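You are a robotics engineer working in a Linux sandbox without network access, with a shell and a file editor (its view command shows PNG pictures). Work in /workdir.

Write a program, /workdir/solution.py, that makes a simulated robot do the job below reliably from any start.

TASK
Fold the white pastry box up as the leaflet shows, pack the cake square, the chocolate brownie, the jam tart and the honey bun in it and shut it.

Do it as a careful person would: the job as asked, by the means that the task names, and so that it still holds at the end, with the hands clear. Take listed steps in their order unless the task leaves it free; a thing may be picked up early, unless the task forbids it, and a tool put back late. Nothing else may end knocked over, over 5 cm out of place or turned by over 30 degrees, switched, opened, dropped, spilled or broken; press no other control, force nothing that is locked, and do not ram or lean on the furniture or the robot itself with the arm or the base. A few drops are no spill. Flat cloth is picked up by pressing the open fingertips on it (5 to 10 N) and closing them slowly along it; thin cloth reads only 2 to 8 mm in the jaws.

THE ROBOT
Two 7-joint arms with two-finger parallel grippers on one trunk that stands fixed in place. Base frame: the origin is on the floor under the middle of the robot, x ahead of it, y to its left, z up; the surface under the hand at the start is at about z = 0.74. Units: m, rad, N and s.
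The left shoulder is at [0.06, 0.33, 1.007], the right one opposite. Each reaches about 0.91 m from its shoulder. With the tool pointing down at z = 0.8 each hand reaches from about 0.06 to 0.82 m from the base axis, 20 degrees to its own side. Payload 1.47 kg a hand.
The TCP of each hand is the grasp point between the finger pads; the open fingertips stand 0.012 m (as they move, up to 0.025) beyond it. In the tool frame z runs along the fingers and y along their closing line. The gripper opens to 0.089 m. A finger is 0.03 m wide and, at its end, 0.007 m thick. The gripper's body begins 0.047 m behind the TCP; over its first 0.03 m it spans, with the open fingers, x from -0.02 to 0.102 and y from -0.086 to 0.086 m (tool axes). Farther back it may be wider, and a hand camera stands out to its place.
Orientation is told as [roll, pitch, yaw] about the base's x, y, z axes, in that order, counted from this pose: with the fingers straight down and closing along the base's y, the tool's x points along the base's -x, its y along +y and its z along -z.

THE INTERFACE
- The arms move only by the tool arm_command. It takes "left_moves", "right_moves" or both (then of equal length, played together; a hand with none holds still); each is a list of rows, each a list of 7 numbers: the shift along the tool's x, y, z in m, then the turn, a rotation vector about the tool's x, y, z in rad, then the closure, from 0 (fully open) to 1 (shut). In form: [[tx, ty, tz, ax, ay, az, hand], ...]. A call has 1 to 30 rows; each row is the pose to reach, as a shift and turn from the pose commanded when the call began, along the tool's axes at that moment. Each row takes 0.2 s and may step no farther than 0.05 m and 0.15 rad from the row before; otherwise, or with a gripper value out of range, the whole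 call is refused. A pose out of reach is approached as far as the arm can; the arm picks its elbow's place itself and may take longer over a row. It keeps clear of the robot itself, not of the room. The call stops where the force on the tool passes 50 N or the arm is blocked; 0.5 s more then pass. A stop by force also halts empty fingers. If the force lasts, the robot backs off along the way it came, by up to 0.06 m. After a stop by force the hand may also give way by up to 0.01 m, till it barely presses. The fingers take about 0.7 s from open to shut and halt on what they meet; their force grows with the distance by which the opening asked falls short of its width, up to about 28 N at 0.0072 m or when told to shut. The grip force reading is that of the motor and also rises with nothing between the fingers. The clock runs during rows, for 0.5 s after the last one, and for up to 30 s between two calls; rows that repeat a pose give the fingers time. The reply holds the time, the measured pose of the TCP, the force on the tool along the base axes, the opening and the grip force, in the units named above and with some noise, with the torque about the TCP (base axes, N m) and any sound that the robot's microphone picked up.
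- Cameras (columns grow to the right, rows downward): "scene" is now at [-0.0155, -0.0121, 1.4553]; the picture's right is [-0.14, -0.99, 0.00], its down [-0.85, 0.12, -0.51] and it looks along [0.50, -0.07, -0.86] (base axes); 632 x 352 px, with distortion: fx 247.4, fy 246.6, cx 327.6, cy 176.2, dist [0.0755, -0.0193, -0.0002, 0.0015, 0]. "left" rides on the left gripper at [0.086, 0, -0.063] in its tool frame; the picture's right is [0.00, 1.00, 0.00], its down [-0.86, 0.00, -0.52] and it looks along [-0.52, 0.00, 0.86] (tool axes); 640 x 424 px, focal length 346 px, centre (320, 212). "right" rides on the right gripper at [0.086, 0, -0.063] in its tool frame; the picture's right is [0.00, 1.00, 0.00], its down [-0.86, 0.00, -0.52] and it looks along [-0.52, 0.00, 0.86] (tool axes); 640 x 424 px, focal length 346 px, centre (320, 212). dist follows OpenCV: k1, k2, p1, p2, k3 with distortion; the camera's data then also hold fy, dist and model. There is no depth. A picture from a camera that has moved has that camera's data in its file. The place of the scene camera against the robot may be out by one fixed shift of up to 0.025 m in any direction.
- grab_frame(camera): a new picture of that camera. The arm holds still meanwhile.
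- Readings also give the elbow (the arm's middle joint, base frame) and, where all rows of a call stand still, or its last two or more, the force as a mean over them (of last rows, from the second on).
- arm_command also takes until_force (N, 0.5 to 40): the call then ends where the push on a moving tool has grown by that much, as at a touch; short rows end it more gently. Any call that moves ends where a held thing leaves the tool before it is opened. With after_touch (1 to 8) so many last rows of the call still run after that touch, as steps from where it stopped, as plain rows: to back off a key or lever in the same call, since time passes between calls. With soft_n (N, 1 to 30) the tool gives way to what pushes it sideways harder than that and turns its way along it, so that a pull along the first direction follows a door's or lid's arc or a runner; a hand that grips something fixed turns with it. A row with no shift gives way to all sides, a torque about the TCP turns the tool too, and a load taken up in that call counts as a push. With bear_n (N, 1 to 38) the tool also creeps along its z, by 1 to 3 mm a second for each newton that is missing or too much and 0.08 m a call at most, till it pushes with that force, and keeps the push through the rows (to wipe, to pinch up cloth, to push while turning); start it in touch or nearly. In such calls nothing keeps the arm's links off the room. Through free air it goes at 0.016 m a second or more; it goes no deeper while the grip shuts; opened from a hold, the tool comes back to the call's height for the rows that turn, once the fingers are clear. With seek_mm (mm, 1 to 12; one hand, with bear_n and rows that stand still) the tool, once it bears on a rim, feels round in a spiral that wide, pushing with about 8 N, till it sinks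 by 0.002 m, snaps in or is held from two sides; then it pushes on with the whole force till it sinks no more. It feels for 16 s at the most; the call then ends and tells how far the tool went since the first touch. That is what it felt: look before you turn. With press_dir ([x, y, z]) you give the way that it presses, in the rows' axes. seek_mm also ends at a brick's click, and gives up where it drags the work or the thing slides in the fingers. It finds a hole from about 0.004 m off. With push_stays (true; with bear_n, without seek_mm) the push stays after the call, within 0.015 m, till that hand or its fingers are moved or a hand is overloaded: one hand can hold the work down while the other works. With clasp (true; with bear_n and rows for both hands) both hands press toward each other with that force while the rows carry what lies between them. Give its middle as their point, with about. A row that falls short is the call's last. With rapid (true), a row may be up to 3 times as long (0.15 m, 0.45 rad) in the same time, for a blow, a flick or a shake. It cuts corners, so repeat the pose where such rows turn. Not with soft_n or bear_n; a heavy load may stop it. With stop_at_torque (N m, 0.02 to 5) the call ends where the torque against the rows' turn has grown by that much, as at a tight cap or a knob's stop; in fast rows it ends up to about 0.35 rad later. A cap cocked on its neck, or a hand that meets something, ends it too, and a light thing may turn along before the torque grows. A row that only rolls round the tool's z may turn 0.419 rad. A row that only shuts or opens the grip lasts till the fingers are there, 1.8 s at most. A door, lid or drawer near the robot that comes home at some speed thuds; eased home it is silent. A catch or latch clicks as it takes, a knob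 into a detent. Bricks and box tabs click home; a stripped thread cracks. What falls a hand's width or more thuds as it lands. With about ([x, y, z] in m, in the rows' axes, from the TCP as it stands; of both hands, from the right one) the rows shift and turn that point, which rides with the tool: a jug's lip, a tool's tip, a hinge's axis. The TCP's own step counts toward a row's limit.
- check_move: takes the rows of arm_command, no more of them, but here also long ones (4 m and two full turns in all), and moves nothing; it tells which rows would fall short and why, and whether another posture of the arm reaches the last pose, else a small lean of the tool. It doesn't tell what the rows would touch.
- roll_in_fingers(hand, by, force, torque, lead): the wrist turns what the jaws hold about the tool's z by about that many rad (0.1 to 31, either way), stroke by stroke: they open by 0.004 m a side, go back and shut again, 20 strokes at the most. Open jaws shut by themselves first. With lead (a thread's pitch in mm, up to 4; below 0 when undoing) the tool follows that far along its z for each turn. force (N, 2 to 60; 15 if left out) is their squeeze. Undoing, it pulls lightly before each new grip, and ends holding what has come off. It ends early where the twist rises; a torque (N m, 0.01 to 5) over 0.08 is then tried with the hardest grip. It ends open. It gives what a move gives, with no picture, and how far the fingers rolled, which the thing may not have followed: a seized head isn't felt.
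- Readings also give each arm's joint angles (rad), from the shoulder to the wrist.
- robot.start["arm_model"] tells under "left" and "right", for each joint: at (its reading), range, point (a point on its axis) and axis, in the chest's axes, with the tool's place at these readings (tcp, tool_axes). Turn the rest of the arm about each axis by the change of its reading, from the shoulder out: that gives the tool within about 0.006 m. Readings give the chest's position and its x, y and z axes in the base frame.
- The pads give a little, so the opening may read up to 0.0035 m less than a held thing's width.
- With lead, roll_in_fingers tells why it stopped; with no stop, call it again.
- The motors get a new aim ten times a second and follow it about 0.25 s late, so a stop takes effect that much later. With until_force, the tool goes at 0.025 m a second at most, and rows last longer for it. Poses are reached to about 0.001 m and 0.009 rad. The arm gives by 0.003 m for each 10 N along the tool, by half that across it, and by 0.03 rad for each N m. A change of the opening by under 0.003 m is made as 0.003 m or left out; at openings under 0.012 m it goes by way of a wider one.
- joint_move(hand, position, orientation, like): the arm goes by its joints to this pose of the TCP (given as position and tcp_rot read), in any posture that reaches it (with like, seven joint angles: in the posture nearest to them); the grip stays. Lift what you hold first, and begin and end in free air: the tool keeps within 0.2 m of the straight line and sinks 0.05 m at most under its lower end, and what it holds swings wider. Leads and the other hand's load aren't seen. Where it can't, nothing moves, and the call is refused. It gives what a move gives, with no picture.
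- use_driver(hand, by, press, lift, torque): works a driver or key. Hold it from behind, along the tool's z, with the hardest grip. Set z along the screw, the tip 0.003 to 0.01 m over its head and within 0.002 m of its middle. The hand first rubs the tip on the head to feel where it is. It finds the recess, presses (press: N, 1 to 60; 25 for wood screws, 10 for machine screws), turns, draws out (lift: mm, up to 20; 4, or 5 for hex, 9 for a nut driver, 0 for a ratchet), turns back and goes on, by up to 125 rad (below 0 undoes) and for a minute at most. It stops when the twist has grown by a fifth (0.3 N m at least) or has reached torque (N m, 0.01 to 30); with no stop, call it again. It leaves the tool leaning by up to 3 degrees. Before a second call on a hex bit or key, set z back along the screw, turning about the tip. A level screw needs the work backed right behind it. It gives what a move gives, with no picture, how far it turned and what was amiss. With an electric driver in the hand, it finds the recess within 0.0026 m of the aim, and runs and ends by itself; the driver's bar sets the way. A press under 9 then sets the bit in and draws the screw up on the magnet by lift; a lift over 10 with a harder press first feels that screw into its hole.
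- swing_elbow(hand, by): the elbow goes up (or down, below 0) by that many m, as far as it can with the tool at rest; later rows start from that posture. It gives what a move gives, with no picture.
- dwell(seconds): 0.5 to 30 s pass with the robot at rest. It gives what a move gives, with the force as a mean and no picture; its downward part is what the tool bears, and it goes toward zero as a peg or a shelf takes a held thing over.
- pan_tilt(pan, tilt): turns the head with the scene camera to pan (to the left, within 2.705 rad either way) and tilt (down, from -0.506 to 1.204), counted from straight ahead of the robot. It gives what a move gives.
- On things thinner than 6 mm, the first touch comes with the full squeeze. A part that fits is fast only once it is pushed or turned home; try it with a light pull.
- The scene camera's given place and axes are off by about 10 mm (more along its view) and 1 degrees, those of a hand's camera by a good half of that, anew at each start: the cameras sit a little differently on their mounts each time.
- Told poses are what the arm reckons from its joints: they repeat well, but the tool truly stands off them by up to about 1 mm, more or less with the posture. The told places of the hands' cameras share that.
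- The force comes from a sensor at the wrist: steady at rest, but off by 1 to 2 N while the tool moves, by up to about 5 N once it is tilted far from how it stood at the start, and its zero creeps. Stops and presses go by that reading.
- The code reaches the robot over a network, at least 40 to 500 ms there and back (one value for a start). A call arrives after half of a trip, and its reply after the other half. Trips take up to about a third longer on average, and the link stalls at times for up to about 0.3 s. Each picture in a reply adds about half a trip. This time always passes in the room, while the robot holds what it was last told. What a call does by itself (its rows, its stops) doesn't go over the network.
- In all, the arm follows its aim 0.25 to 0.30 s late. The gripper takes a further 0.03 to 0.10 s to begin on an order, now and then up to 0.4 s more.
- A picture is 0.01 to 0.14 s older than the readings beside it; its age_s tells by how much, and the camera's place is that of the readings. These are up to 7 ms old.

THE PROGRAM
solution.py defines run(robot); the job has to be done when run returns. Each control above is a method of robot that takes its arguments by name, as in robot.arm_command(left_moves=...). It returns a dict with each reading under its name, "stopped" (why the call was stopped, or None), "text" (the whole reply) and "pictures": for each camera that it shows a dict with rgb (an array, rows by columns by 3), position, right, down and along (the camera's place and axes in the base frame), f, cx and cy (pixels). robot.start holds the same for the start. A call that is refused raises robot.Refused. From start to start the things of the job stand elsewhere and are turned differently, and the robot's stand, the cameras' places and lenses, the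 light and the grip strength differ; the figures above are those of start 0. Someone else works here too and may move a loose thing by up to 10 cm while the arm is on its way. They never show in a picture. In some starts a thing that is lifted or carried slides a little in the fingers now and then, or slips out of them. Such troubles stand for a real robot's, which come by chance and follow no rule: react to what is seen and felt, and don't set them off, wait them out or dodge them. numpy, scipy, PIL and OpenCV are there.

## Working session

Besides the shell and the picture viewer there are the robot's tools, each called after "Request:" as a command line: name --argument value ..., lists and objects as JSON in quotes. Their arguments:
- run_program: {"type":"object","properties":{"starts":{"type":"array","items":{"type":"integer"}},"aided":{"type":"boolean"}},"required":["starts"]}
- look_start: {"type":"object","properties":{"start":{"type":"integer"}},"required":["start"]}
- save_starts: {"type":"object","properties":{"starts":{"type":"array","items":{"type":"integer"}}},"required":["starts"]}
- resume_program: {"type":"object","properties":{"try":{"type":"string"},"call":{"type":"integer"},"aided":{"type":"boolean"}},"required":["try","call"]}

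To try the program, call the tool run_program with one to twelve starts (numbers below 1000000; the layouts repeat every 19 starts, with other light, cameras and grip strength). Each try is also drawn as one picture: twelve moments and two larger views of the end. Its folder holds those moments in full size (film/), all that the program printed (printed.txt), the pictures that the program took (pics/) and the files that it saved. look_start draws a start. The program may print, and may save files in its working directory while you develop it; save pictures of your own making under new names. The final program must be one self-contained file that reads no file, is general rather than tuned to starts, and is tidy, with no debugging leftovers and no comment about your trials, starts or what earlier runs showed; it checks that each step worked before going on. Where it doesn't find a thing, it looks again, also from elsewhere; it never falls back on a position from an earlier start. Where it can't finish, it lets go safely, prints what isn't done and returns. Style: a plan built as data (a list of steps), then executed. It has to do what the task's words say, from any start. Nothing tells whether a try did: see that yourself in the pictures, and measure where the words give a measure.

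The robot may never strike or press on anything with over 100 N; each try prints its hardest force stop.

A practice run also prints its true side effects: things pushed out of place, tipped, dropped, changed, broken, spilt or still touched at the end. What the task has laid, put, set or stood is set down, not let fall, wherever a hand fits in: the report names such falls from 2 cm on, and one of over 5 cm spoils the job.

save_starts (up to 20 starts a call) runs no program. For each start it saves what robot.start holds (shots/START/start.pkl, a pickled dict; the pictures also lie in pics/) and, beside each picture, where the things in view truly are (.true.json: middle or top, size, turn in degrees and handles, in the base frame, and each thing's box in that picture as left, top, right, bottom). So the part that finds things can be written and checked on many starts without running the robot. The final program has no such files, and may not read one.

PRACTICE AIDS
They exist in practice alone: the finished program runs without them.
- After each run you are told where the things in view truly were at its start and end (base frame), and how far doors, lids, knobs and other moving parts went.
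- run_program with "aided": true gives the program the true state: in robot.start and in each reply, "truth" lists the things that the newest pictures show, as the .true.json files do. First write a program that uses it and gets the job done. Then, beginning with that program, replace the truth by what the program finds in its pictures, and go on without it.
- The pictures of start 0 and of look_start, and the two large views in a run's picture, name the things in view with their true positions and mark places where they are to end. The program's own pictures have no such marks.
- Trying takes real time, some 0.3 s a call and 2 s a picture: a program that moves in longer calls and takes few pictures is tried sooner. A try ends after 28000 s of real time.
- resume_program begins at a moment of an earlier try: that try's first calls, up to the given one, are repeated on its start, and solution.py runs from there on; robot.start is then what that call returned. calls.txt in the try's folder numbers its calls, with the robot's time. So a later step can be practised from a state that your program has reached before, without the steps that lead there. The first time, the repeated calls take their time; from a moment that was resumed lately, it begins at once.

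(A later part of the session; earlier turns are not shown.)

```bash
cd /workdir && cat src/b_vision.py
```

```text
# ----------------------------------------------------------------------- the blank's panels

CARD = 3.0
Panel = namedtuple("Panel", "name parent pivot axis outline")


def blank_panels():
    """The flat blank. Each panel turns about `axis` through `pivot`; above 0 it folds inward."""
    def both(half):
        return half + [(-x, y) for x, y in half[::-1]]

    def band(name, parent, half):
        y = half[0][1]
        return Panel(name, parent, (0, y), np.sign(y) * X, both(half))

    panels = [Panel("base", None, (0, 0), X, both([(81.5, -86.5), (81.5, 86.6)])),
              band("front wall", "base", [(83, 86.6), (83, 135.8)]),
              band("wall top", "front wall", [(79.3, 135.8), (79.3, 142.4)]),
              band("inner wall", "wall top", [(79.3, 142.4), (76.3, 188.5)]),
              band("back wall", "base", [(82, -86.5), (82, -135.7)]),
              band("lid", "back wall", [(76.7, -135.7), (76.7, -298.5)]),
              band("flap", "lid", [(73.5, -298.5), (61.5, -340.5)])]
    for end, s in (("far", 1), ("near", -1)):
        def mirrored(points):
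            return [(s * x, y) for x, y in points]

        side = end + " side"
        panels += [
            Panel(side, "base", (s * 81.5, 0), -s * Y, mirrored([(81.5, -83.2), (131, -83.2), (131, 83.2), (81.5, 83.2)])),
            Panel(end + " front ear", side, (0, 83.2), X,
                  mirrored([(84.5, 83.2), (129.5, 83.2), (129.5, 123), (119.5, 141.7), (84.5, 141.7)])),
            Panel(end + " back ear", side, (0, -83.2), -X,
                  mirrored([(84.5, -83.2), (129.5, -83.2), (129.5, -123), (119.5, -141.7), (84.5, -141.7)])),
            Panel(end + " wing", "lid", (s * 76.7, 0), -s * Y,
                  mirrored([(76.7, -142), (87, -146), (99, -156), (111, -173), (118, -188), (118, -278), (76.7, -293.5)]))]
    return panels


PANELS = blank_panels()
NUMBER = {panel.name: i for i, panel in enumerate(PANELS)}


def panel_sides(panel):
    """Yields the two ends and the outward normal of each side of a panel."""
    corners = np.array([(*corner, CARD / 2) for corner in panel.outline])
    for a, b in zip(corners, np.roll(corners, -1, axis=0)):
        normal = unit(np.cross(b - a, UP))
        yield a, b, normal * np.sign(normal @ (a - corners.mean(axis=0)))


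def rim_samples(spacing=5.0):
    """Points along all panels' rims: their panel, place, outward normal, and whether the rim is cut."""
    samples = []
    for i, panel in enumerate(PANELS):
        hinges = [other for other in PANELS[1:] if panel.name in (other.name, other.parent)]
        for a, b, normal in panel_sides(panel):
            cut = not any(abs(h.axis @ normal) < 0.01 and abs((a[:2] - h.pivot) @ normal[:2]) < 0.5 for h in hinges)
            count = int(np.linalg.norm(b - a) / spacing)
            samples += [(i, a + (b - a) * (k + 0.5) / count, normal, cut) for k in range(count)]
    return [np.array(column) for column in zip(*samples)]


RIM_PANEL, RIM_POINT, RIM_OUT, RIM_CUT = rim_samples()
PANEL_BOUNDS = [np.array([(*normal, normal @ a) for a, _, normal in panel_sides(panel)]) for panel in PANELS]


def place_panels(state):
    """The rotations and shifts that take the flat panels to their places in the room."""
    R, t = np.empty((len(PANELS), 3, 3)), np.empty((len(PANELS), 3))
    R[0], t[0] = turn(UP, state["yaw"]), (state["x"], state["y"], 0)
    for i, panel in enumerate(PANELS[1:], 1):
        k, fold, pivot = NUMBER[panel.parent], turn(panel.axis, state[panel.name]), np.array([*panel.pivot, CARD / 2])
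        R[i], t[i] = R[k] @ fold, t[k] + R[k] @ (pivot - fold @ pivot)
    return R, t


# ---------------------------------------------------------------------------------- pictures

MOUNT = ("tip", "pan", "roll", "right", "down", "along")


def hand_parts(pose):
    """Convex point sets that cover a hand: its two fingers, its body and its wrist."""
    half, tip = pose.gap / 2, tip_reach(pose.gap)
    finger = [(half, tip), (half + 7, tip), (half + 26, tip - 43), (0.8 * half + 52, -60), (10, -60), (half, tip - 45)]
    parts = [[(x, s * y, z) for x in (-17, 17) for y, z in finger] for s in (-1, 1)]
    parts.append([(x, y, z) for x in (-40, 110) for y in (-55, 55) for z in (-50, -150)])
    parts.append([(x, y, z) for x in (-55, 55) for y in (-55, 55) for z in (-150, -300)])
    return [pose.p + np.array(part) @ pose.R.T for part in parts]


class View:
    """A picture and its camera. `state` holds the corrections of the hand cameras' mounts."""

    def __init__(self, name, picture, hands):
        self.name, self.rgb, self.hands = name, picture["rgb"], hands
        self.told_place = 1000 * np.array(picture["position"]) - TABLE
        self.told_axes = np.array([picture["right"], picture["down"], picture["along"]], float)
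        self.focal = np.array([picture["f"], picture.get("fy", picture["f"])])
        self.centre = np.array([picture["cx"], picture["cy"]]) - 0.5
        self.dist = np.array(picture.get("dist", np.zeros(5)), float)
        self.size = np.array(self.rgb.shape[1::-1])
        self.pale = np.log(self.rgb[:, :, 2].astype(np.float32) + 20)
        red, green, blue = np.moveaxis(np.log(self.rgb.astype(np.float32) + 10), 2, 0)
        self.tones = np.dstack([(red + green + blue) / 3, red - green, green - blue])
        self.slopes, self.free = {}, None

    def camera(self, state):
        fix = np.array([state.get((self.name, part), 0.0) for part in MOUNT])
        return self.told_place + fix[3:] @ self.told_axes, turn(fix[:3], 1) @ self.told_axes

    def project(self, points, state):
        place, R = self.camera(state)
        c = (points - place) @ R.T
        p = c[..., :2] / np.maximum(c[..., 2:], 1)
        if self.dist.any():
            r2 = np.minimum((p * p).sum(axis=-1, keepdims=True), 2.5)
            p = p * (1 + r2 * (self.dist[0] + r2 * self.dist[1]))
        return p * self.focal + self.centre

    def rays(self, pixels, state):
        p = (pixels - self.centre) / self.focal
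        if self.dist.any():
            p = cv2.undistortPoints(p.reshape(-1, 1, 2), np.eye(3), self.dist).reshape(p.shape)
        return unit(np.concatenate([p, np.ones_like(p[..., :1])], axis=-1) @ self.camera(state)[1])

    def on_level(self, pixels, z, state):
        place, rays = self.camera(state)[0], self.rays(np.asarray(pixels, float), state)
        return place + rays * ((z - place[2]) / rays[..., 2:])

    def shows(self, points, state):
        """Which points lie in the picture and are not hidden by a hand."""
        if self.free is None:
            place, R = self.camera(state)
            hidden = np.pad(np.zeros(self.size[::-1] - 2, np.uint8), 1, constant_values=1)
            for part in (part for pose in self.hands for part in hand_parts(pose)):
                if ((part - place) @ R[2]).min() > 20:
                    cv2.fillConvexPoly(hidden, cv2.convexHull(self.project(part, state).astype(np.int32)), 1)
            self.free = cv2.dilate(hidden, np.ones((9, 9))) == 0
        pixels = np.clip(self.project(points, state), 0, self.size - 1).astype(int)
        return self.free[pixels[..., 1], pixels[..., 0]]

    def fall(self, pixels, normals, blur):
        """How steeply the picture darkens along the normals, scaled to the height of the step."""
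        if blur not in self.slopes:
            smooth = cv2.GaussianBlur(self.pale, (0, 0), blur)
            self.slopes[blur] = np.dstack(np.gradient(smooth)[::-1]) * -2.5 * np.hypot(blur, 1.0)
        grid = pixels.reshape(-1, pixels.shape[-2], 2).astype(np.float32)
        slope = np.concatenate([cv2.remap(self.slopes[blur], grid[i:i + 30000], None, cv2.INTER_LINEAR)
                                for i in range(0, len(grid), 30000)])
        return (slope.reshape(pixels.shape) * normals).sum(axis=-1)


# ------------------------------------------------------------------- fitting the box's model

Rims = namedtuple("Rims", "index flat pixel normal")


def panels_hit(view, pixels, state, R, t):
    """The panel that each pixel shows, or -1."""
    place, rays = view.camera(state)[0], view.rays(pixels, state)
    nearest, hit = np.full(len(pixels), np.inf), np.full(len(pixels), -1)
    for i, bounds in enumerate(PANEL_BOUNDS):
        eye, way = (place - t[i]) @ R[i], rays @ R[i]
        depth = ((CARD if eye[2] > CARD / 2 else 0) - eye[2]) / (way[:, 2] + 1e-12)
        inside = ((eye + depth[:, None] * way) @ bounds[:, :3].T <= bounds[:, 3]).all(axis=1)
        first = inside & (depth > 0) & (depth < nearest)
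        nearest[first], hit[first] = depth[first], i
    return hit


def in_room(index, flat, R, t):
    return np.einsum("nij,nj->ni", R[RIM_PANEL[index]], flat) + t[RIM_PANEL[index]]


def visible_rims(view, state, index=None):
    """The rim points at which the picture should step from a white face to something darker."""
    index = np.arange(len(RIM_PANEL)) if index is None else index
    R, t = place_panels(state)
    flat, out, panel = RIM_POINT[index], RIM_OUT[index], RIM_PANEL[index]
    facing = np.sign(((view.camera(state)[0] - in_room(index, flat, R, t)) * R[panel, :, 2]).sum(axis=1))
    half = facing[:, None] * CARD / 2 * UP
    front, along, beyond, back = (view.project(in_room(index, flat + shift, R, t), state)
                                  for shift in (half, half + np.cross(UP, out), half + out, -half))
    normal = unit((along - front)[:, ::-1] * (1, -1) + 1e-9)
    normal *= np.sign(((beyond - front) * normal).sum(axis=1))[:, None]
    band = ((back - front) * normal).sum(axis=1) * RIM_CUT[index]
    inside, near, far = panels_hit(view, np.concatenate([front + k * normal for k in (-1.5, 2.5, 5)]),
                                   state, R, t).reshape(3, -1)
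    clear = view.shows(in_room(index, flat + half, R, t), state)
    keep = clear & (inside == panel) & ((band > 1.2) | (near < 0) & (far < 0))
    return Rims(index[keep], (flat + half)[keep], front[keep], normal[keep])


def evidence(view, pixels, normals, blur):
    """Above 0 where an edge of the card lies at a pixel, below 0 where none does."""
    return np.clip(view.fall(pixels, normals, blur) / 0.45, -0.3, 1) - 0.35


def search_place(view, state, spread, yaw_spread, pitch):
    """The state with the best place on a grid round the given one."""
    rims = visible_rims(view, state)
    keep = np.linspace(0, len(rims.index) - 1, min(len(rims.index), 160)).astype(int)
    centre = np.array([state["x"], state["y"], 0])
    points = in_room(rims.index[keep], rims.flat[keep], *place_panels(state)) - centre
    shifts = np.array([(x, y, 0) for x in np.arange(-spread[0], spread[0] + 1, pitch)
                       for y in np.arange(-spread[1], spread[1] + 1, pitch)])
    ways = np.cross(view.rays(rims.pixel[keep], state), view.rays(rims.pixel[keep] + rims.normal[keep, ::-1] * (1, -1), state))
    blur = round(max(1.0, 0.6 * pitch * view.focal[0] / np.linalg.norm(view.camera(state)[0] - centre)), 1)
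    best = (-np.inf, state)
    for yaw in np.arange(-yaw_spread, yaw_spread + 0.1, pitch / 3):
        R = turn(UP, yaw)
        placed = points @ R.T + centre
        normals = unit(view.project(placed + unit(ways) @ R.T, state) - view.project(placed, state))
        normals *= np.sign((normals * rims.normal[keep]).sum(axis=1))[:, None]
        scores = evidence(view, view.project(placed + shifts[:, None], state), normals, blur).sum(axis=1)
        x, y, _ = centre + shifts[scores.argmax()]
        best = max(best, (scores.max(), {**state, "x": x, "y": y, "yaw": state["yaw"] + yaw}), key=lambda b: b[0])
    return best[1]


def search_fold(views, state, name, angles):
    """The state with the one of these angles at which a fold fits the pictures best."""
    moved = {name}
    for panel in PANELS:
        if panel.parent in moved:
            moved.add(panel.name)
    index = np.flatnonzero(np.isin(RIM_PANEL, [NUMBER[m] for m in moved]))

    def score(angle):
        rims = [visible_rims(view, {**state, name: angle}, index) for view in views]
        return sum(evidence(v, r.pixel, r.normal, 2.0).sum() for v, r in zip(views, rims) if len(r.index))

    return {**state, name: max(angles, key=score)}


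def find_edges(view, rims, reach):
    """For each rim point the distance, along its normal, to the likeliest edge; nan where there is none."""
    if not len(rims.index):
        return np.zeros(0)
    offsets = np.arange(-reach - 1, reach + 1.1, 0.5)
    fall = view.fall(rims.pixel[:, None] + offsets[:, None] * rims.normal[:, None], rims.normal[:, None], 0.7)
    before, mid, after = fall[:, :-2], fall[:, 1:-1], fall[:, 2:]
    merit = np.where((mid >= before) & (mid > after) & (mid > 0.14),
                     np.minimum(mid, 0.6) * np.exp(-0.5 * (offsets[1:-1] / reach) ** 2), 0)
    at = np.arange(len(merit)), merit.argmax(axis=1)
    fine = 0.25 * (after[at] - before[at]) / np.maximum(2 * mid[at] - before[at] - after[at], 1e-6)
    return np.where(merit[at] > 0, offsets[1:-1][at[1]] + fine, np.nan)


def refine(views, state, leeway, reaches=(10, 7, 5, 3, 3)):
    """Fits the values named in `leeway` to the pictures' edges; leeway tells how far each may be off."""
    names, scale = list(leeway), np.array(list(leeway.values()), float)
    first = np.array([state.get(name, 0.0) for name in names])
    change = np.zeros(len(names))

    def changed(by):
        return {**state, **dict(zip(names, first + by * scale))}

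    for reach in reaches:
        matches = []
        for view in views:
            rims = visible_rims(view, changed(change))
            offset = find_edges(view, rims, reach)
            matches.append((view, Rims(*(column[np.isfinite(offset)] for column in rims)), offset[np.isfinite(offset)]))

        def misses(by):
            now = changed(by)
            R, t = place_panels(now)
            return np.concatenate([((view.project(in_room(r.index, r.flat, R, t), now) - r.pixel) * r.normal).sum(axis=1) - offset
                                   for view, r, offset in matches])

        miss = misses(change)
        slope = np.column_stack([(misses(change + 0.01 * e) - miss) / 0.01 for e in np.eye(len(names))])
        step = np.zeros(len(names))
        for softness in np.geomspace(reach, max(0.6, reach / 5), 5):
            weight = 0.3 / (1 + ((miss + slope @ step) / softness) ** 2) ** 2
            step = -np.linalg.solve(slope.T @ (weight[:, None] * slope) + np.eye(len(names)),
                                    slope.T @ (weight * miss) + change)
        change = change + step
    return changed(change)


def support(views, state, names=None):
    """How many rim points of these panels the pictures confirm, and how many they should show."""
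    index = None if names is None else np.flatnonzero(np.isin(RIM_PANEL, [NUMBER[name] for name in names]))
    offsets = np.concatenate([find_edges(view, visible_rims(view, state, index), 3) for view in views])
    return int((np.abs(offsets) < 1.5).sum()), len(offsets)
```

```bash
cd /workdir && cat sim.py; wc -l geom.py; nproc
```

```text
# dry run on all layouts: python3 sim.py [starts] ; V=1 prints joints
import os,sys,pickle,json,glob,numpy as np
for f in('a_core.py','b_vision.py','b2_things.py','c_job.py','d_plan.py'): exec(compile(open('/workdir/src/'+f).read(),f,'exec'))
sind,cosd=sin,cos
exec(open('/workdir/geom.py').read().split('def leaflet')[0])
class M:
    def __init__(s,q): s.p=(q.p+TABLE)/1000; s.R=q.R; s.grip=1-q.gap/OPEN
LIM=float(os.environ.get('LIM',8)); STEPS=eval(os.environ.get('STEPS','range(99)'))
def dry(s):
    st=pickle.load(open(f'/workdir/shots/{s}/start.pkl','rb'))
    T={x['name']:x for f in glob.glob(f'/workdir/shots/{s}/pics/*.true.json') for x in json.load(open(f))['things']}
    b=T['white pastry box']; edge={6:205,16:205,17:205,9:255,0:226,11:256,7:305,15:305,18:305,12:305,1:255,2:255,3:255,13:255,4:205,5:205,8:205,10:225,14:255}[s]
    l=T.get('box leaflet') or dict(yaw=-90,centre=[edge/1000+0.42,b['centre'][1]-0.05])
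    n=np.array([cos(l['yaw']+90),sin(l['yaw']+90)]); leaf=np.r_[np.array(l['centre'][:2])-0.0965*n,0.74],n
    K={h:Kin(h,st) for h in HANDS}; Q={h:st[h+'_joint angles'] for h in HANDS}; out=[]; cnt=[0,0]
    class R: start=st; Refused=KeyError
    job=Job(R); A=job.arms
    def send(batch,options):
        nonlocal Q
        Q,msg=clearance(K,Q,{h:M(q) for h,q in A.aim.items()},{h:[M(q) for q in r] for h,r in batch.items()},leaf)
        msg=' '.join(m for m in msg.split() if float(m.split('=')[1].split('@')[0])<LIM)
        f=sys._getframe(2)
        while f.f_code.co_name in('travel','bear','ease_off','hold_down'): f=f.f_back
        if (msg or os.environ.get('V')) and cur in STEPS: out.append(f'{cur}.{f.f_code.co_name[:10]}:{f.f_lineno-f.f_code.co_firstlineno} {msg} '+' '.join(h[0]+str(np.round(Q[h],2).tolist()) for h in batch if os.environ.get('V')))
        for h,r in batch.items(): A.aim[h]=r[-1]
        cnt[0]+=1; cnt[1]+=len(r); return len(r)
    A.send=send; A.pose=lambda h:A.aim[h]; A.gap=lambda h:3; job.view=lambda c:None; job.fit=lambda v,f:True
    G=globals(); pose=dict(x=b['centre'][0]*1000,y=b['centre'][1]*1000,yaw=b['yaw']%360-180)
    G['find_blank']=lambda j: j.state.update(pose); G['search_place']=G['refine']=lambda v,s,*a:s; G['support']=lambda *a:(500,500)
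    G['find_wood_edge']=lambda v,s,xs,ys,w:(Frame(edge if w else leaf[0][0]*1000,0,0),1)
    G['find_pastry']=lambda v,s,p,*a,**k: Frame(T[p.name]['centre'][0]*1000,T[p.name]['centre'][1]*1000,T[p.name]['yaw']+90)
    if os.path.exists('/workdir/simhooks.py'): exec(open('/workdir/simhooks.py').read(),G,locals())
    for cur,step in enumerate(PLAN):
        if cur>max(STEPS): break
        carry_out(job,step)
        if cur==2: work=job.box
    return f"## {s} edge {edge} box {pose['x']:.0f},{pose['y']:.0f} work y {work.y:.0f} leaf {leaf[0][0]:.3f} calls,rows {cnt}\n   "+('\n   ' if os.environ.get('V') else '; ').join(out)
if __name__=='__main__':
    from multiprocessing import Pool
    with Pool(2) as p:
        for r in p.imap(dry,[int(a) for a in sys.argv[1:]] or range(19)): print(r,flush=True)
61 geom.py
2
```

```bash
cd /workdir && cat geom.py; ./mk dev; cat vt.py | head -60
```

```text
class Kin:
    def __init__(s,h,st):
        m=st['arm_model'][h]; s.q0=np.array(m['at']); s.rng=np.array(m['range']); c=np.array([0,0,1.007])
        s.pt=np.array(m['point'])+c; s.ax=np.array([unit(a) for a in m['axis']]); s.tcp=np.array(m['tcp'])+c; s.R0=np.array(m['tool_axes']).T
    def fk(s,q):
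        R=np.eye(3); t=np.zeros(3); P=[];X=[]
        for i in range(7):
            p=R@s.pt[i]+t; a=R@s.ax[i]; P.append(p); X.append(a)
            r=cv2.Rodrigues(a*(q[i]-s.q0[i]))[0]; R=r@R; t=r@(t-p)+p
        return R@s.tcp+t,R@s.R0,np.array(P),np.array(X)
    def ik(s,pose,q,n=25,margin=0.03):
        q=np.array(q,float)
        for i in range(n):
            p,R,P,X=s.fk(q); e=np.r_[pose.p-p,0.3*cv2.Rodrigues(pose.R@R.T)[0].ravel()]
            if np.linalg.norm(e)<5e-4 and i>3: break
            J=np.vstack([np.cross(X,p-P).T,0.3*X.T]); free=np.ones(7,bool)
            for k in range(3):
                Jf=J*free; dq=Jf.T@np.linalg.solve(Jf@Jf.T+1e-4*np.eye(6),e)
                bad=((q+dq<s.rng[:,0]+margin)|(q+dq>s.rng[:,1]-margin))&free
                if not bad.any(): break
                free&=~bad
            if i<3:
                g=-0.15*np.array([.3,0,1,0,.3,0,0])*q; g-=J.T@np.linalg.solve(J@J.T+1e-5*np.eye(6),J@g); dq=dq+g*free
            dq*=min(1,0.3/max(np.abs(dq).max(),1e-9)); q=np.clip(q+dq,s.rng[:,0]+margin,s.rng[:,1]-margin)
        return q,np.linalg.norm(e)
def hand_balls(q):
    g=(1-q.grip)*88.9
    b=[(0,s*y,z,r) for s in(-1,1) for y,z,r in((g/2+4,2,13),(g/2+12,-22,17),(g*0.4+33,-55,20),(g*0.22+32,-80,22),(22,-90,30),(14,-120,38))]
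    b+=[(0,0,-150,42),(0,0,-195,45),(0,0,-247,52),(88,0,-72,29),(60,0,-112,25),(-48,0,-125,22)]
    b=np.array(b,float)/1000
    return q.p+b[:,:3]@q.R.T,b[:,3]
def arm_balls(K,q):
    p,R,P,Xa=K.fk(q); s,e,w=P[1],P[3],P[5]
    c=[s-[0,0,z] for z in(0.2,0.1)]+[s,s+Xa[1]*0.04,s-Xa[1]*0.04]+[s+(e-s)*t for t in(.3,.55,.8,1)]+[e+(w-e)*t for t in(.2,.4,.6,.8,1)]
    return np.array(c),np.array([.065,.06,.065,.06,.06,.052,.052,.055,.065,.06,.05,.045,.048,.052])
def apart(a,b):
    return 1000*(np.linalg.norm(a[0][:,None]-b[0][None],axis=2)-a[1][:,None]-b[1][None]).min()
def leaf_gap(b,leaf):
    o,n=leaf; nn=np.array([n[0]*cosd(20),n[1]*cosd(20),-sind(20)]); u=np.array([n[0]*sind(20),n[1]*sind(20),cosd(20)])
    d=b[0]-o; over=np.maximum(0,d@u-0.282); side=np.maximum(0,np.abs(d@np.array([-n[1],n[0],0]))-0.21)
    dist=-(d@nn); out=np.hypot(over,side)
    return 1000*(np.where(out>0,np.hypot(dist,out),dist)-b[1]).min()
def clearance(K,q,aim,rows,leaf):
    n=len(next(iter(rows.values()))); w={}; q=dict(q)
    def keep(k,v,i):
        if v<w.get(k,(1e9,))[0]: w[k]=(v,i)
    arm={h:arm_balls(K[h],q[h]) for h in HANDS}
    for i in range(n):
        P={h:rows[h][i] if h in rows else aim[h] for h in HANDS}; H={h:hand_balls(P[h]) for h in HANDS}
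        for h in rows:
            q[h],e=K[h].ik(P[h],q[h]); arm[h]=arm_balls(K[h],q[h]); keep('ik'+h[0],20-e*1e4,i)
            keep('tab'+h[0],10+1000*(H[h][0][:,2]-H[h][1]-0.74)[[2,3,4,5,8,9,10,11,15,16]].min(),i)
            if leaf: keep('leaf'+h[0],min(leaf_gap(H[h],leaf),leaf_gap(arm[h],leaf)),i)
        keep('hh',apart(H['left'],H['right']),i)
        keep('Lh-Ra',apart(H['left'],arm['right']),i); keep('Rh-La',apart(H['right'],arm['left']),i); keep('aa',apart(arm['left'],arm['right']),i)
    return q,' '.join(f'{k}={v:.0f}@{i+1}/{n}' for k,(v,i) in w.items() if v<12)
def leaflet():
    l=TRUTH.get('box leaflet')
    if not l: return None
    n=np.array([cosd(l['yaw']+90),sind(l['yaw']+90)]); return np.r_[np.array(l['centre'][:2])-0.0965*n,0.74],n
# offline vision helpers
import sys,json,glob,pickle,time,os
exec(open('/workdir/src/a_core.py').read()); exec(open('/workdir/src/b_vision.py').read()); exec(open('/workdir/src/b2_things.py').read())
np.set_printoptions(precision=1,suppress=True,linewidth=200)
FLAT={p.name:0.0 for p in PANELS[1:]}
def start(s):
    st=pickle.load(open(f'/workdir/shots/{s}/start.pkl','rb'))
    T={x['name']:x for f in glob.glob(f'/workdir/shots/{s}/pics/*.true.json') for x in json.load(open(f))['things']}
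    return st,T
def true_pose(T):
    b=T['white pastry box']; return dict(x=b['centre'][0]*1000,y=b['centre'][1]*1000,yaw=b['yaw']%360-180)
def draw(view,state,sc=1,gamma=0.8):
    im=(255*(view.rgb[:,:,::-1]/255.)**gamma).astype(np.uint8); im=cv2.resize(im,None,fx=sc,fy=sc,interpolation=cv2.INTER_CUBIC)
    r=visible_rims(view,state); off=find_edges(view,r,3)
    for p,o in zip(r.pixel,off):
        q=((p+0.5)*sc-0.5)*16
        cv2.circle(im,(int(q[0]),int(q[1])),18,(0,220,0) if abs(o)<1.5 else (0,0,255),-1,cv2.LINE_AA,4)
    return im
def sheet(ims,cols,f='/workdir/v/a.png'):
    h=max(i.shape[0] for i in ims); w=max(i.shape[1] for i in ims)
    ims=[cv2.copyMakeBorder(i,0,h-i.shape[0],0,w-i.shape[1],0) for i in ims]
    while len(ims)%cols: ims.append(ims[0]*0)
    cv2.imwrite(f,np.vstack([np.hstack(ims[i:i+cols]) for i in range(0,len(ims),cols)]))
exec(open('/workdir/src/dev.py').read())
def views_of(run):
    out=[]
    with open(glob.glob(f'/workdir/runs/{run}')[0]+'/views.pkl','rb') as f:
        while True:
            try: d=pickle.load(f)
            except EOFError: break
            d['pic']['rgb']=cv2.imdecode(d['pic']['rgb'],1)
            class R: start=d['reply']
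            
            if 'left_tcp_rot' in d['reply']: A=Arms(R); H=[A.pose(h) for h in HANDS]
            else:
                p=d['pic']; z=unit(0.855*p['along']-0.5185*p['down']); Rt=np.column_stack([np.cross(p['right'],z),p['right'],z]); H=[Pose(1000*p['position']-TABLE-Rt@[86,0,-63],Rt,88 if d['tag'][:3] in('cal','zon') else 76)]
            d['view']=View(d['cam'],d['pic'],H); d['true']=true_state(d['all']); d['fresh']=true_state(d['truth']); out.append(d)
    return out

def calib(D):
    V=[d['view'] for d in D if d['tag'].startswith('cal')]; t=D[0]['true']
    st=dict(FLAT,**{k:t[k] for k in('x','y','yaw')})
    lee=dict(x=10,y=10,yaw=3); lee.update({(h,k):(0.7 if i<3 else 5) for h in HANDS for i,k in enumerate(MOUNT)})
    return V,refine(V,st,lee,(16,12,8,5,3,3,2))
```

Request:
run_program --starts '[17]' --aided true

```text
start 17: the program ran to its end; ended at 465 s after 197 calls; force stops 0; side effects: bake bun is still touched; picture: runs/053_start17/film.png
truly, at the start (base frame, m): white pastry box middle [0.383, -0.165, 0.741], turned -176.0 degrees; cake square middle [0.535, 0.1, 0.752], turned 143.0 degrees; white pastry box inside top [0.383, -0.167, 0.743], turned -176.0 degrees; chocolate brownie middle [0.423, 0.258, 0.751], turned 101.0 degrees; jam tart middle [0.279, 0.058, 0.75], turned 169.0 degrees; honey bun middle [0.369, 0.143, 0.752], turned 29.0 degrees; box leaflet middle [0.647, -0.187, 0.873], turned -85.0 degrees; white pastry box back wall middle [0.39, -0.276, 0.741], turned to -0.0 degrees (shut 90.0, open 0.0); white pastry box left back ear middle [0.496, -0.269, 0.741], turned to 0.0 degrees (shut 90.0, open 0.0); white pastry box left side middle [0.489, -0.158, 0.741], turned to 0.0 degrees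 (shut 90.0, open 0.0); white pastry box right back ear middle [0.285, -0.282, 0.741], turned to 0.0 degrees (shut 90.0, open 0.0); white pastry box lid middle [0.397, -0.382, 0.741], turned to 0.0 degrees (shut 90.0, open 0.0); white pastry box left lid wing middle [0.493, -0.379, 0.741], turned to 0.0 degrees (shut 90.0, open 0.0); white pastry box right side middle [0.277, -0.172, 0.741], turned to 0.0 degrees (shut 90.0, open 0.0); white pastry box front wall middle [0.376, -0.054, 0.741], turned to -0.0 degrees (shut 90.0, open 0.0); white pastry box left front ear middle [0.482, -0.046, 0.741], turned to -0.0 degrees (shut 90.0, open 0.0)
truly, at the end (base frame, m): white pastry box middle [0.414, -0.15, 0.741], turned -180.0 degrees; cake square middle [0.535, 0.1, 0.752], turned 143.0 degrees; white pastry box inside top [0.414, -0.152, 0.743], turned -180.0 degrees; chocolate brownie middle [0.374, -0.172, 0.754], turned 90.0 degrees; jam tart middle [0.279, 0.058, 0.75], turned 169.0 degrees; honey bun middle [0.383, -0.006, 0.814], turned 56.0 degrees; white pastry box wall top middle [0.413, -0.067, 0.791], turned to 89.0 degrees (shut 90.0, open 0.0); white pastry box front wall middle [0.413, -0.063, 0.766], turned to 89.4 degrees (shut 90.0, open 0.0); white pastry box right side middle [0.333, -0.15, 0.766], turned to 91.2 degrees (shut 90.0, open 0.0); white pastry box left side middle [0.495, -0.15, 0.766], turned to 90.1 degrees (shut 90.0, open 0.0); white pastry box lid flap middle [0.414, -0.433, 0.845], turned to 64.4 degrees (shut 90.0, open 0.0); white pastry box right back ear middle [0.36, -0.233, 0.765], turned to 91.2 degrees (shut 90.0, open 0.0); white pastry box right lid wing middle [0.338, -0.353, 0.812], turned to 92.2 degrees (shut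 90.0, open 0.0); white pastry box left back ear middle [0.468, -0.233, 0.766], turned to 90.1 degrees (shut 90.0, open 0.0); white pastry box left lid wing middle [0.49, -0.352, 0.812], turned to 91.9 degrees (shut 90.0, open 0.0); white pastry box lid middle [0.414, -0.357, 0.793], turned to -0.3 degrees (shut 90.0, open 0.0)
truly, parts that move: white pastry box back wall turns from 90 (shut) to 0 (open) degrees: -0 at the start, -0 to 90.8 on the way, 23.4 at the end; white pastry box left back ear turns from 90 (shut) to 0 (open) degrees: 0 at the start, -13.4 to 172 on the way, 90.1 at the end; white pastry box left side turns from 90 (shut) to 0 (open) degrees: 0 at the start, 0 to 141 on the way, 90.1 at the end; white pastry box right back ear turns from 90 (shut) to 0 (open) degrees: 0 at the start, -5 to 172 on the way, 91.2 at the end; white pastry box lid turns from 90 (shut) to 0 (open) degrees: 0 at the start, -2.6 to 5.2 on the way, -0.3 at the end; white pastry box left lid wing turns from 90 (shut) to 0 (open) degrees: 0 at the start, 0 to 172 on the way, 91.9 at the end; white pastry box right side turns from 90 (shut) to 0 (open) degrees: 0 at the start, 0 to 136.6 on the way, 91.2 at the end; white pastry box front wall turns from 90 (shut) to 0 (open) degrees: -0 at the start, -0 to 93.8 on the way, 89.4 at the end
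Could not pack the honey bun: dev. Not done: pack the honey bun; pack the jam tart; pack the cake square; slide the box to the middle; shut the lid
```

```bash
cd /workdir && grep -v '^   [0-9]' runs/053_start17/log.txt | cut -c1-330; tail -22 runs/053_start17/log.txt | cut -c1-260
```

```text
== 0 find the blank and the table's edge after call 0 t=0.0
  edge 205.96580608451572 0.0 back 551.4747890322194 x=384 y=-164 yaw=4 | true x=383 y=-165 yaw=4
== 1 find the pastries after call 11 t=17.0
  places {'choc': array([ 1., -1.]), 'hone': array([1., 1.]), 'jam ': array([ 1., -0.]), 'cake': array([ 2., -0.])}
== 2 slide the blank to the table's edge after call 13 t=20.6
  seen x=325 y=-181 yaw=-0 | true x=325 y=-182 yaw=0 | err 
  seen x=324 y=-180 yaw=-0 | true x=323 y=-181 yaw=0 | err 
  seen x=323 y=-180 yaw=-0 | true x=323 y=-181 yaw=0 | err 
== 3 raise the near side after call 28 t=47.9
  seen bw=3 fs=16 ns=75 x=325 y=-179 yaw=-0 | true ns=76 bw=4 x=324 y=-180 yaw=0 | err 
== 4 raise the far side after call 40 t=76.5
  seen bw=3 fs=76 ns=75 x=323 y=-180 yaw=-2 | true fs=76 ns=75 bw=4 x=322 y=-182 yaw=-2 | err y=1.5
== 5 fold the near back ear in after call 50 t=97.5
  seen bw=3 fs=76 ns=72 nbe=91 x=326 y=-181 yaw=-2 | true fs=76 ns=73 nbe=93 x=325 y=-181 yaw=-2 | err 
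== 6 fold the far back ear in after call 61 t=119.9
  seen bw=3 fs=75 fbe=90 ns=72 nbe=92 x=327 y=-181 yaw=-2 | true fs=75 fbe=91 nbe=92 x=327 y=-182 yaw=-2 | err 
== 7 fold the far front ear in after call 72 t=139.9
  seen bw=3 fs=75 ffe=104 fbe=90 ns=72 nbe=92 x=329 y=-181 yaw=-2 | true ns=73 ffe=91 fbe=91 nbe=92 x=328 y=-181 yaw=-2 | err ffe=13.2
  CHEAT ['far front ear']
== 8 fold the near front ear in after call 84 t=168.6
  seen bw=3 fs=75 ffe=91 fbe=90 ns=72 nfe=104 nbe=92 x=330 y=-180 yaw=-2 | true fs=76 ns=73 ffe=91 nfe=91 fbe=91 nbe=92 x=330 y=-180 yaw=-2 | err nfe=12.6
  CHEAT ['near front ear']
== 9 crease the front wall after call 96 t=197.5
  seen fw=18 bw=4 fs=77 ffe=91 fbe=90 ns=72 nfe=91 nbe=91 x=330 y=-178 yaw=-2 | true fs=77 ns=73 ffe=90 nfe=90 fbe=91 nbe=92 fw=18 x=330 y=-178 yaw=-2 | err 
== 10 raise the front wall after call 104 t=215.6
  seen fw=49 wt=56 bw=4 fs=76 ffe=90 fbe=91 fw=3 ns=73 nfe=92 nbe=92 x=332 y=-179 yaw=-2 | true ns=73 ffe=90 nfe=91 fbe=91 nbe=92 fw=47 wt=46 bw=4 x=332 y=-179 yaw=-2 | err wt=9.8
  CHEAT ['wall top']
== 11 roll the inner wall over the ears after call 117 t=252.3
  seen fw=89 wt=17 iw=3 bw=4 lid=-3 fs=91 ffe=90 fbe=86 fw=3 ns=90 nfe=92 nbe=88 x=327 y=-179 yaw=-3 | true fs=92 ns=91 ffe=90 nfe=90 fbe=86 nbe=87 fw=89 wt=90 iw=89 x=327 y=-179 yaw=-3 | err wt=-72.9 iw=-85.9
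  CHEAT ['wall top', 'inner wall']
== 12 raise the back wall after call 141 t=306.1
  seen fw=90 wt=90 iw=89 bw=30 fs=89 ffe=90 fbe=86 fw=3 ns=90 nfe=92 nbe=89 x=328 y=-179 yaw=-3 | true fs=90 ns=91 ffe=90 nfe=90 nbe=91 fw=89 wt=90 iw=89 x=327 y=-180 yaw=-3 | err 
== 13 fold the lid's wings and flap after call 149 t=334.5
  seen fw=90 wt=90 iw=89 bw=28 lid=-3 flap=64 fs=89 ffe=90 fbe=86 fw=61 ns=90 nfe=92 nbe=89 nw=59 x=413 y=-148 yaw=0 | true fs=90 ns=91 ffe=90 nfe=90 fbe=90 nbe=91 fw=89 wt=89 iw=90 flap=65 x=413 y=-149 yaw=0 | err fbe=-3.9
== 14 square the wings after call 170 t=405.2
  seen fw=91 wt=90 iw=89 bw=25 lid=-4 flap=63 fs=89 ffe=90 fbe=86 fw=87 ns=90 nfe=92 nbe=89 nw=87 x=414 y=-149 yaw=0 | true fs=90 ns=91 ffe=90 nfe=90 fw=89 wt=89 iw=90 fw=92 nw=92 flap=64 x=414 y=-150 yaw=0 | err fw=-5.1 nw=-4.8
  CHEAT ['far wing']
== 15 pack the chocolate brownie after call 184 t=439.5
== 16 pack the honey bun after call 191 t=455.6
FAILED Failed('the arm was stopped: stopped in row 7 (left hand): the held thing left the tool; the commanded pose is now the measured one') 
== end 197 fs=90 ns=91 ffe=90 nfe=90 fbe=90 nbe=91 fw=89 wt=89 iw=90 bw=23 fw=92 nw=92 flap=64 x=414 y=-150 yaw=0
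   178 square_wings:19 R[-46,-242,13]F[-3,0,11]g0/18 nw=172 d[1,-10]-0 
   179 square_wings:22 R[-103,-241,108]F[1,-1,0]g0/19 nw=92 d[1,-10]-0 
   180 square_wings:24 R[0,-279,220]F[1,-1,0]g0/20  d[1,-10]-0 
   181 square_wings:25 L[0,-138,108]F[0,0,1]g0/19 bw=23 tilt=0 d[1,-2]-0 
   182 look_down:4 L[0,83,194]F[0,0,0]g88/0 R[10,-144,279]F[1,-1,0]g89/0  d[1,-2]-0 
  seen fw=91 wt=90 iw=89 bw=25 lid=-4 flap=63 fs=89 ffe=90 fbe=86 fw=87 ns=90 nfe=92 nbe=89 nw=87 x=414 y=-149 yaw=0 | true fs=90 ns=91 ffe=90 nfe=90 fw=89 wt=89 iw=90 fw=92 nw=92 flap=64 x=414 y=-150 yaw=0 | err fw=-5.1 nw=-4.8
  CHEAT ['far wing']
== 15 pack the chocolate brownie after call 184 t=439.5
   185 pack:3 R[-13,-211,298]F[1,0,0]g89/0  d[0,-1]-0 
   186 pack:10 L[9,406,91]F[0,0,0]g74/0  d[0,-1]-0 
   188 pack:22 L[6,406,8]F[0,0,0]g54/0  d[0,-1]-0 
   189 pack:23 L[6,406,8]F[0,0,0]g45/2  d[0,-1]-0 
   190 pack:28 L[-45,-25,13]F[0,0,0]g45/1  d[0,-1]-0 
   191 pack:29 L[-45,-25,101]F[0,0,0]g54/0  d[0,-1]-0 
== 16 pack the honey bun after call 191 t=455.6
   192 pack:3 R[-14,-212,298]F[1,0,0]g89/0  d[0,-1]-0 
   193 pack:10 L[-45,292,90]F[0,0,0]g75/0  d[0,-1]-0 
   195 pack:22 L[-45,290,9]F[0,0,0]g57/0  d[0,-1]-0 
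   196 pack:23 L[-45,290,8]F[0,0,0]g47/2  d[0,-1]-0 
   197 pack:28 L[-30,142,69]F[0,0,0]g47/2  d[0,-1]-0 stopped in row 7 (left hand): the held thing left the tool; the commanded pose is now the measured one
FAILED Failed('the arm was stopped: stopped in row 7 (left hand): the held thing left the tool; the commanded pose is now the measured one') 
== end 197 fs=90 ns=91 ffe=90 nfe=90 fbe=90 nbe=91 fw=89 wt=89 iw=90 bw=23 fw=92 nw=92 flap=64 x=414 y=-150 yaw=0
```

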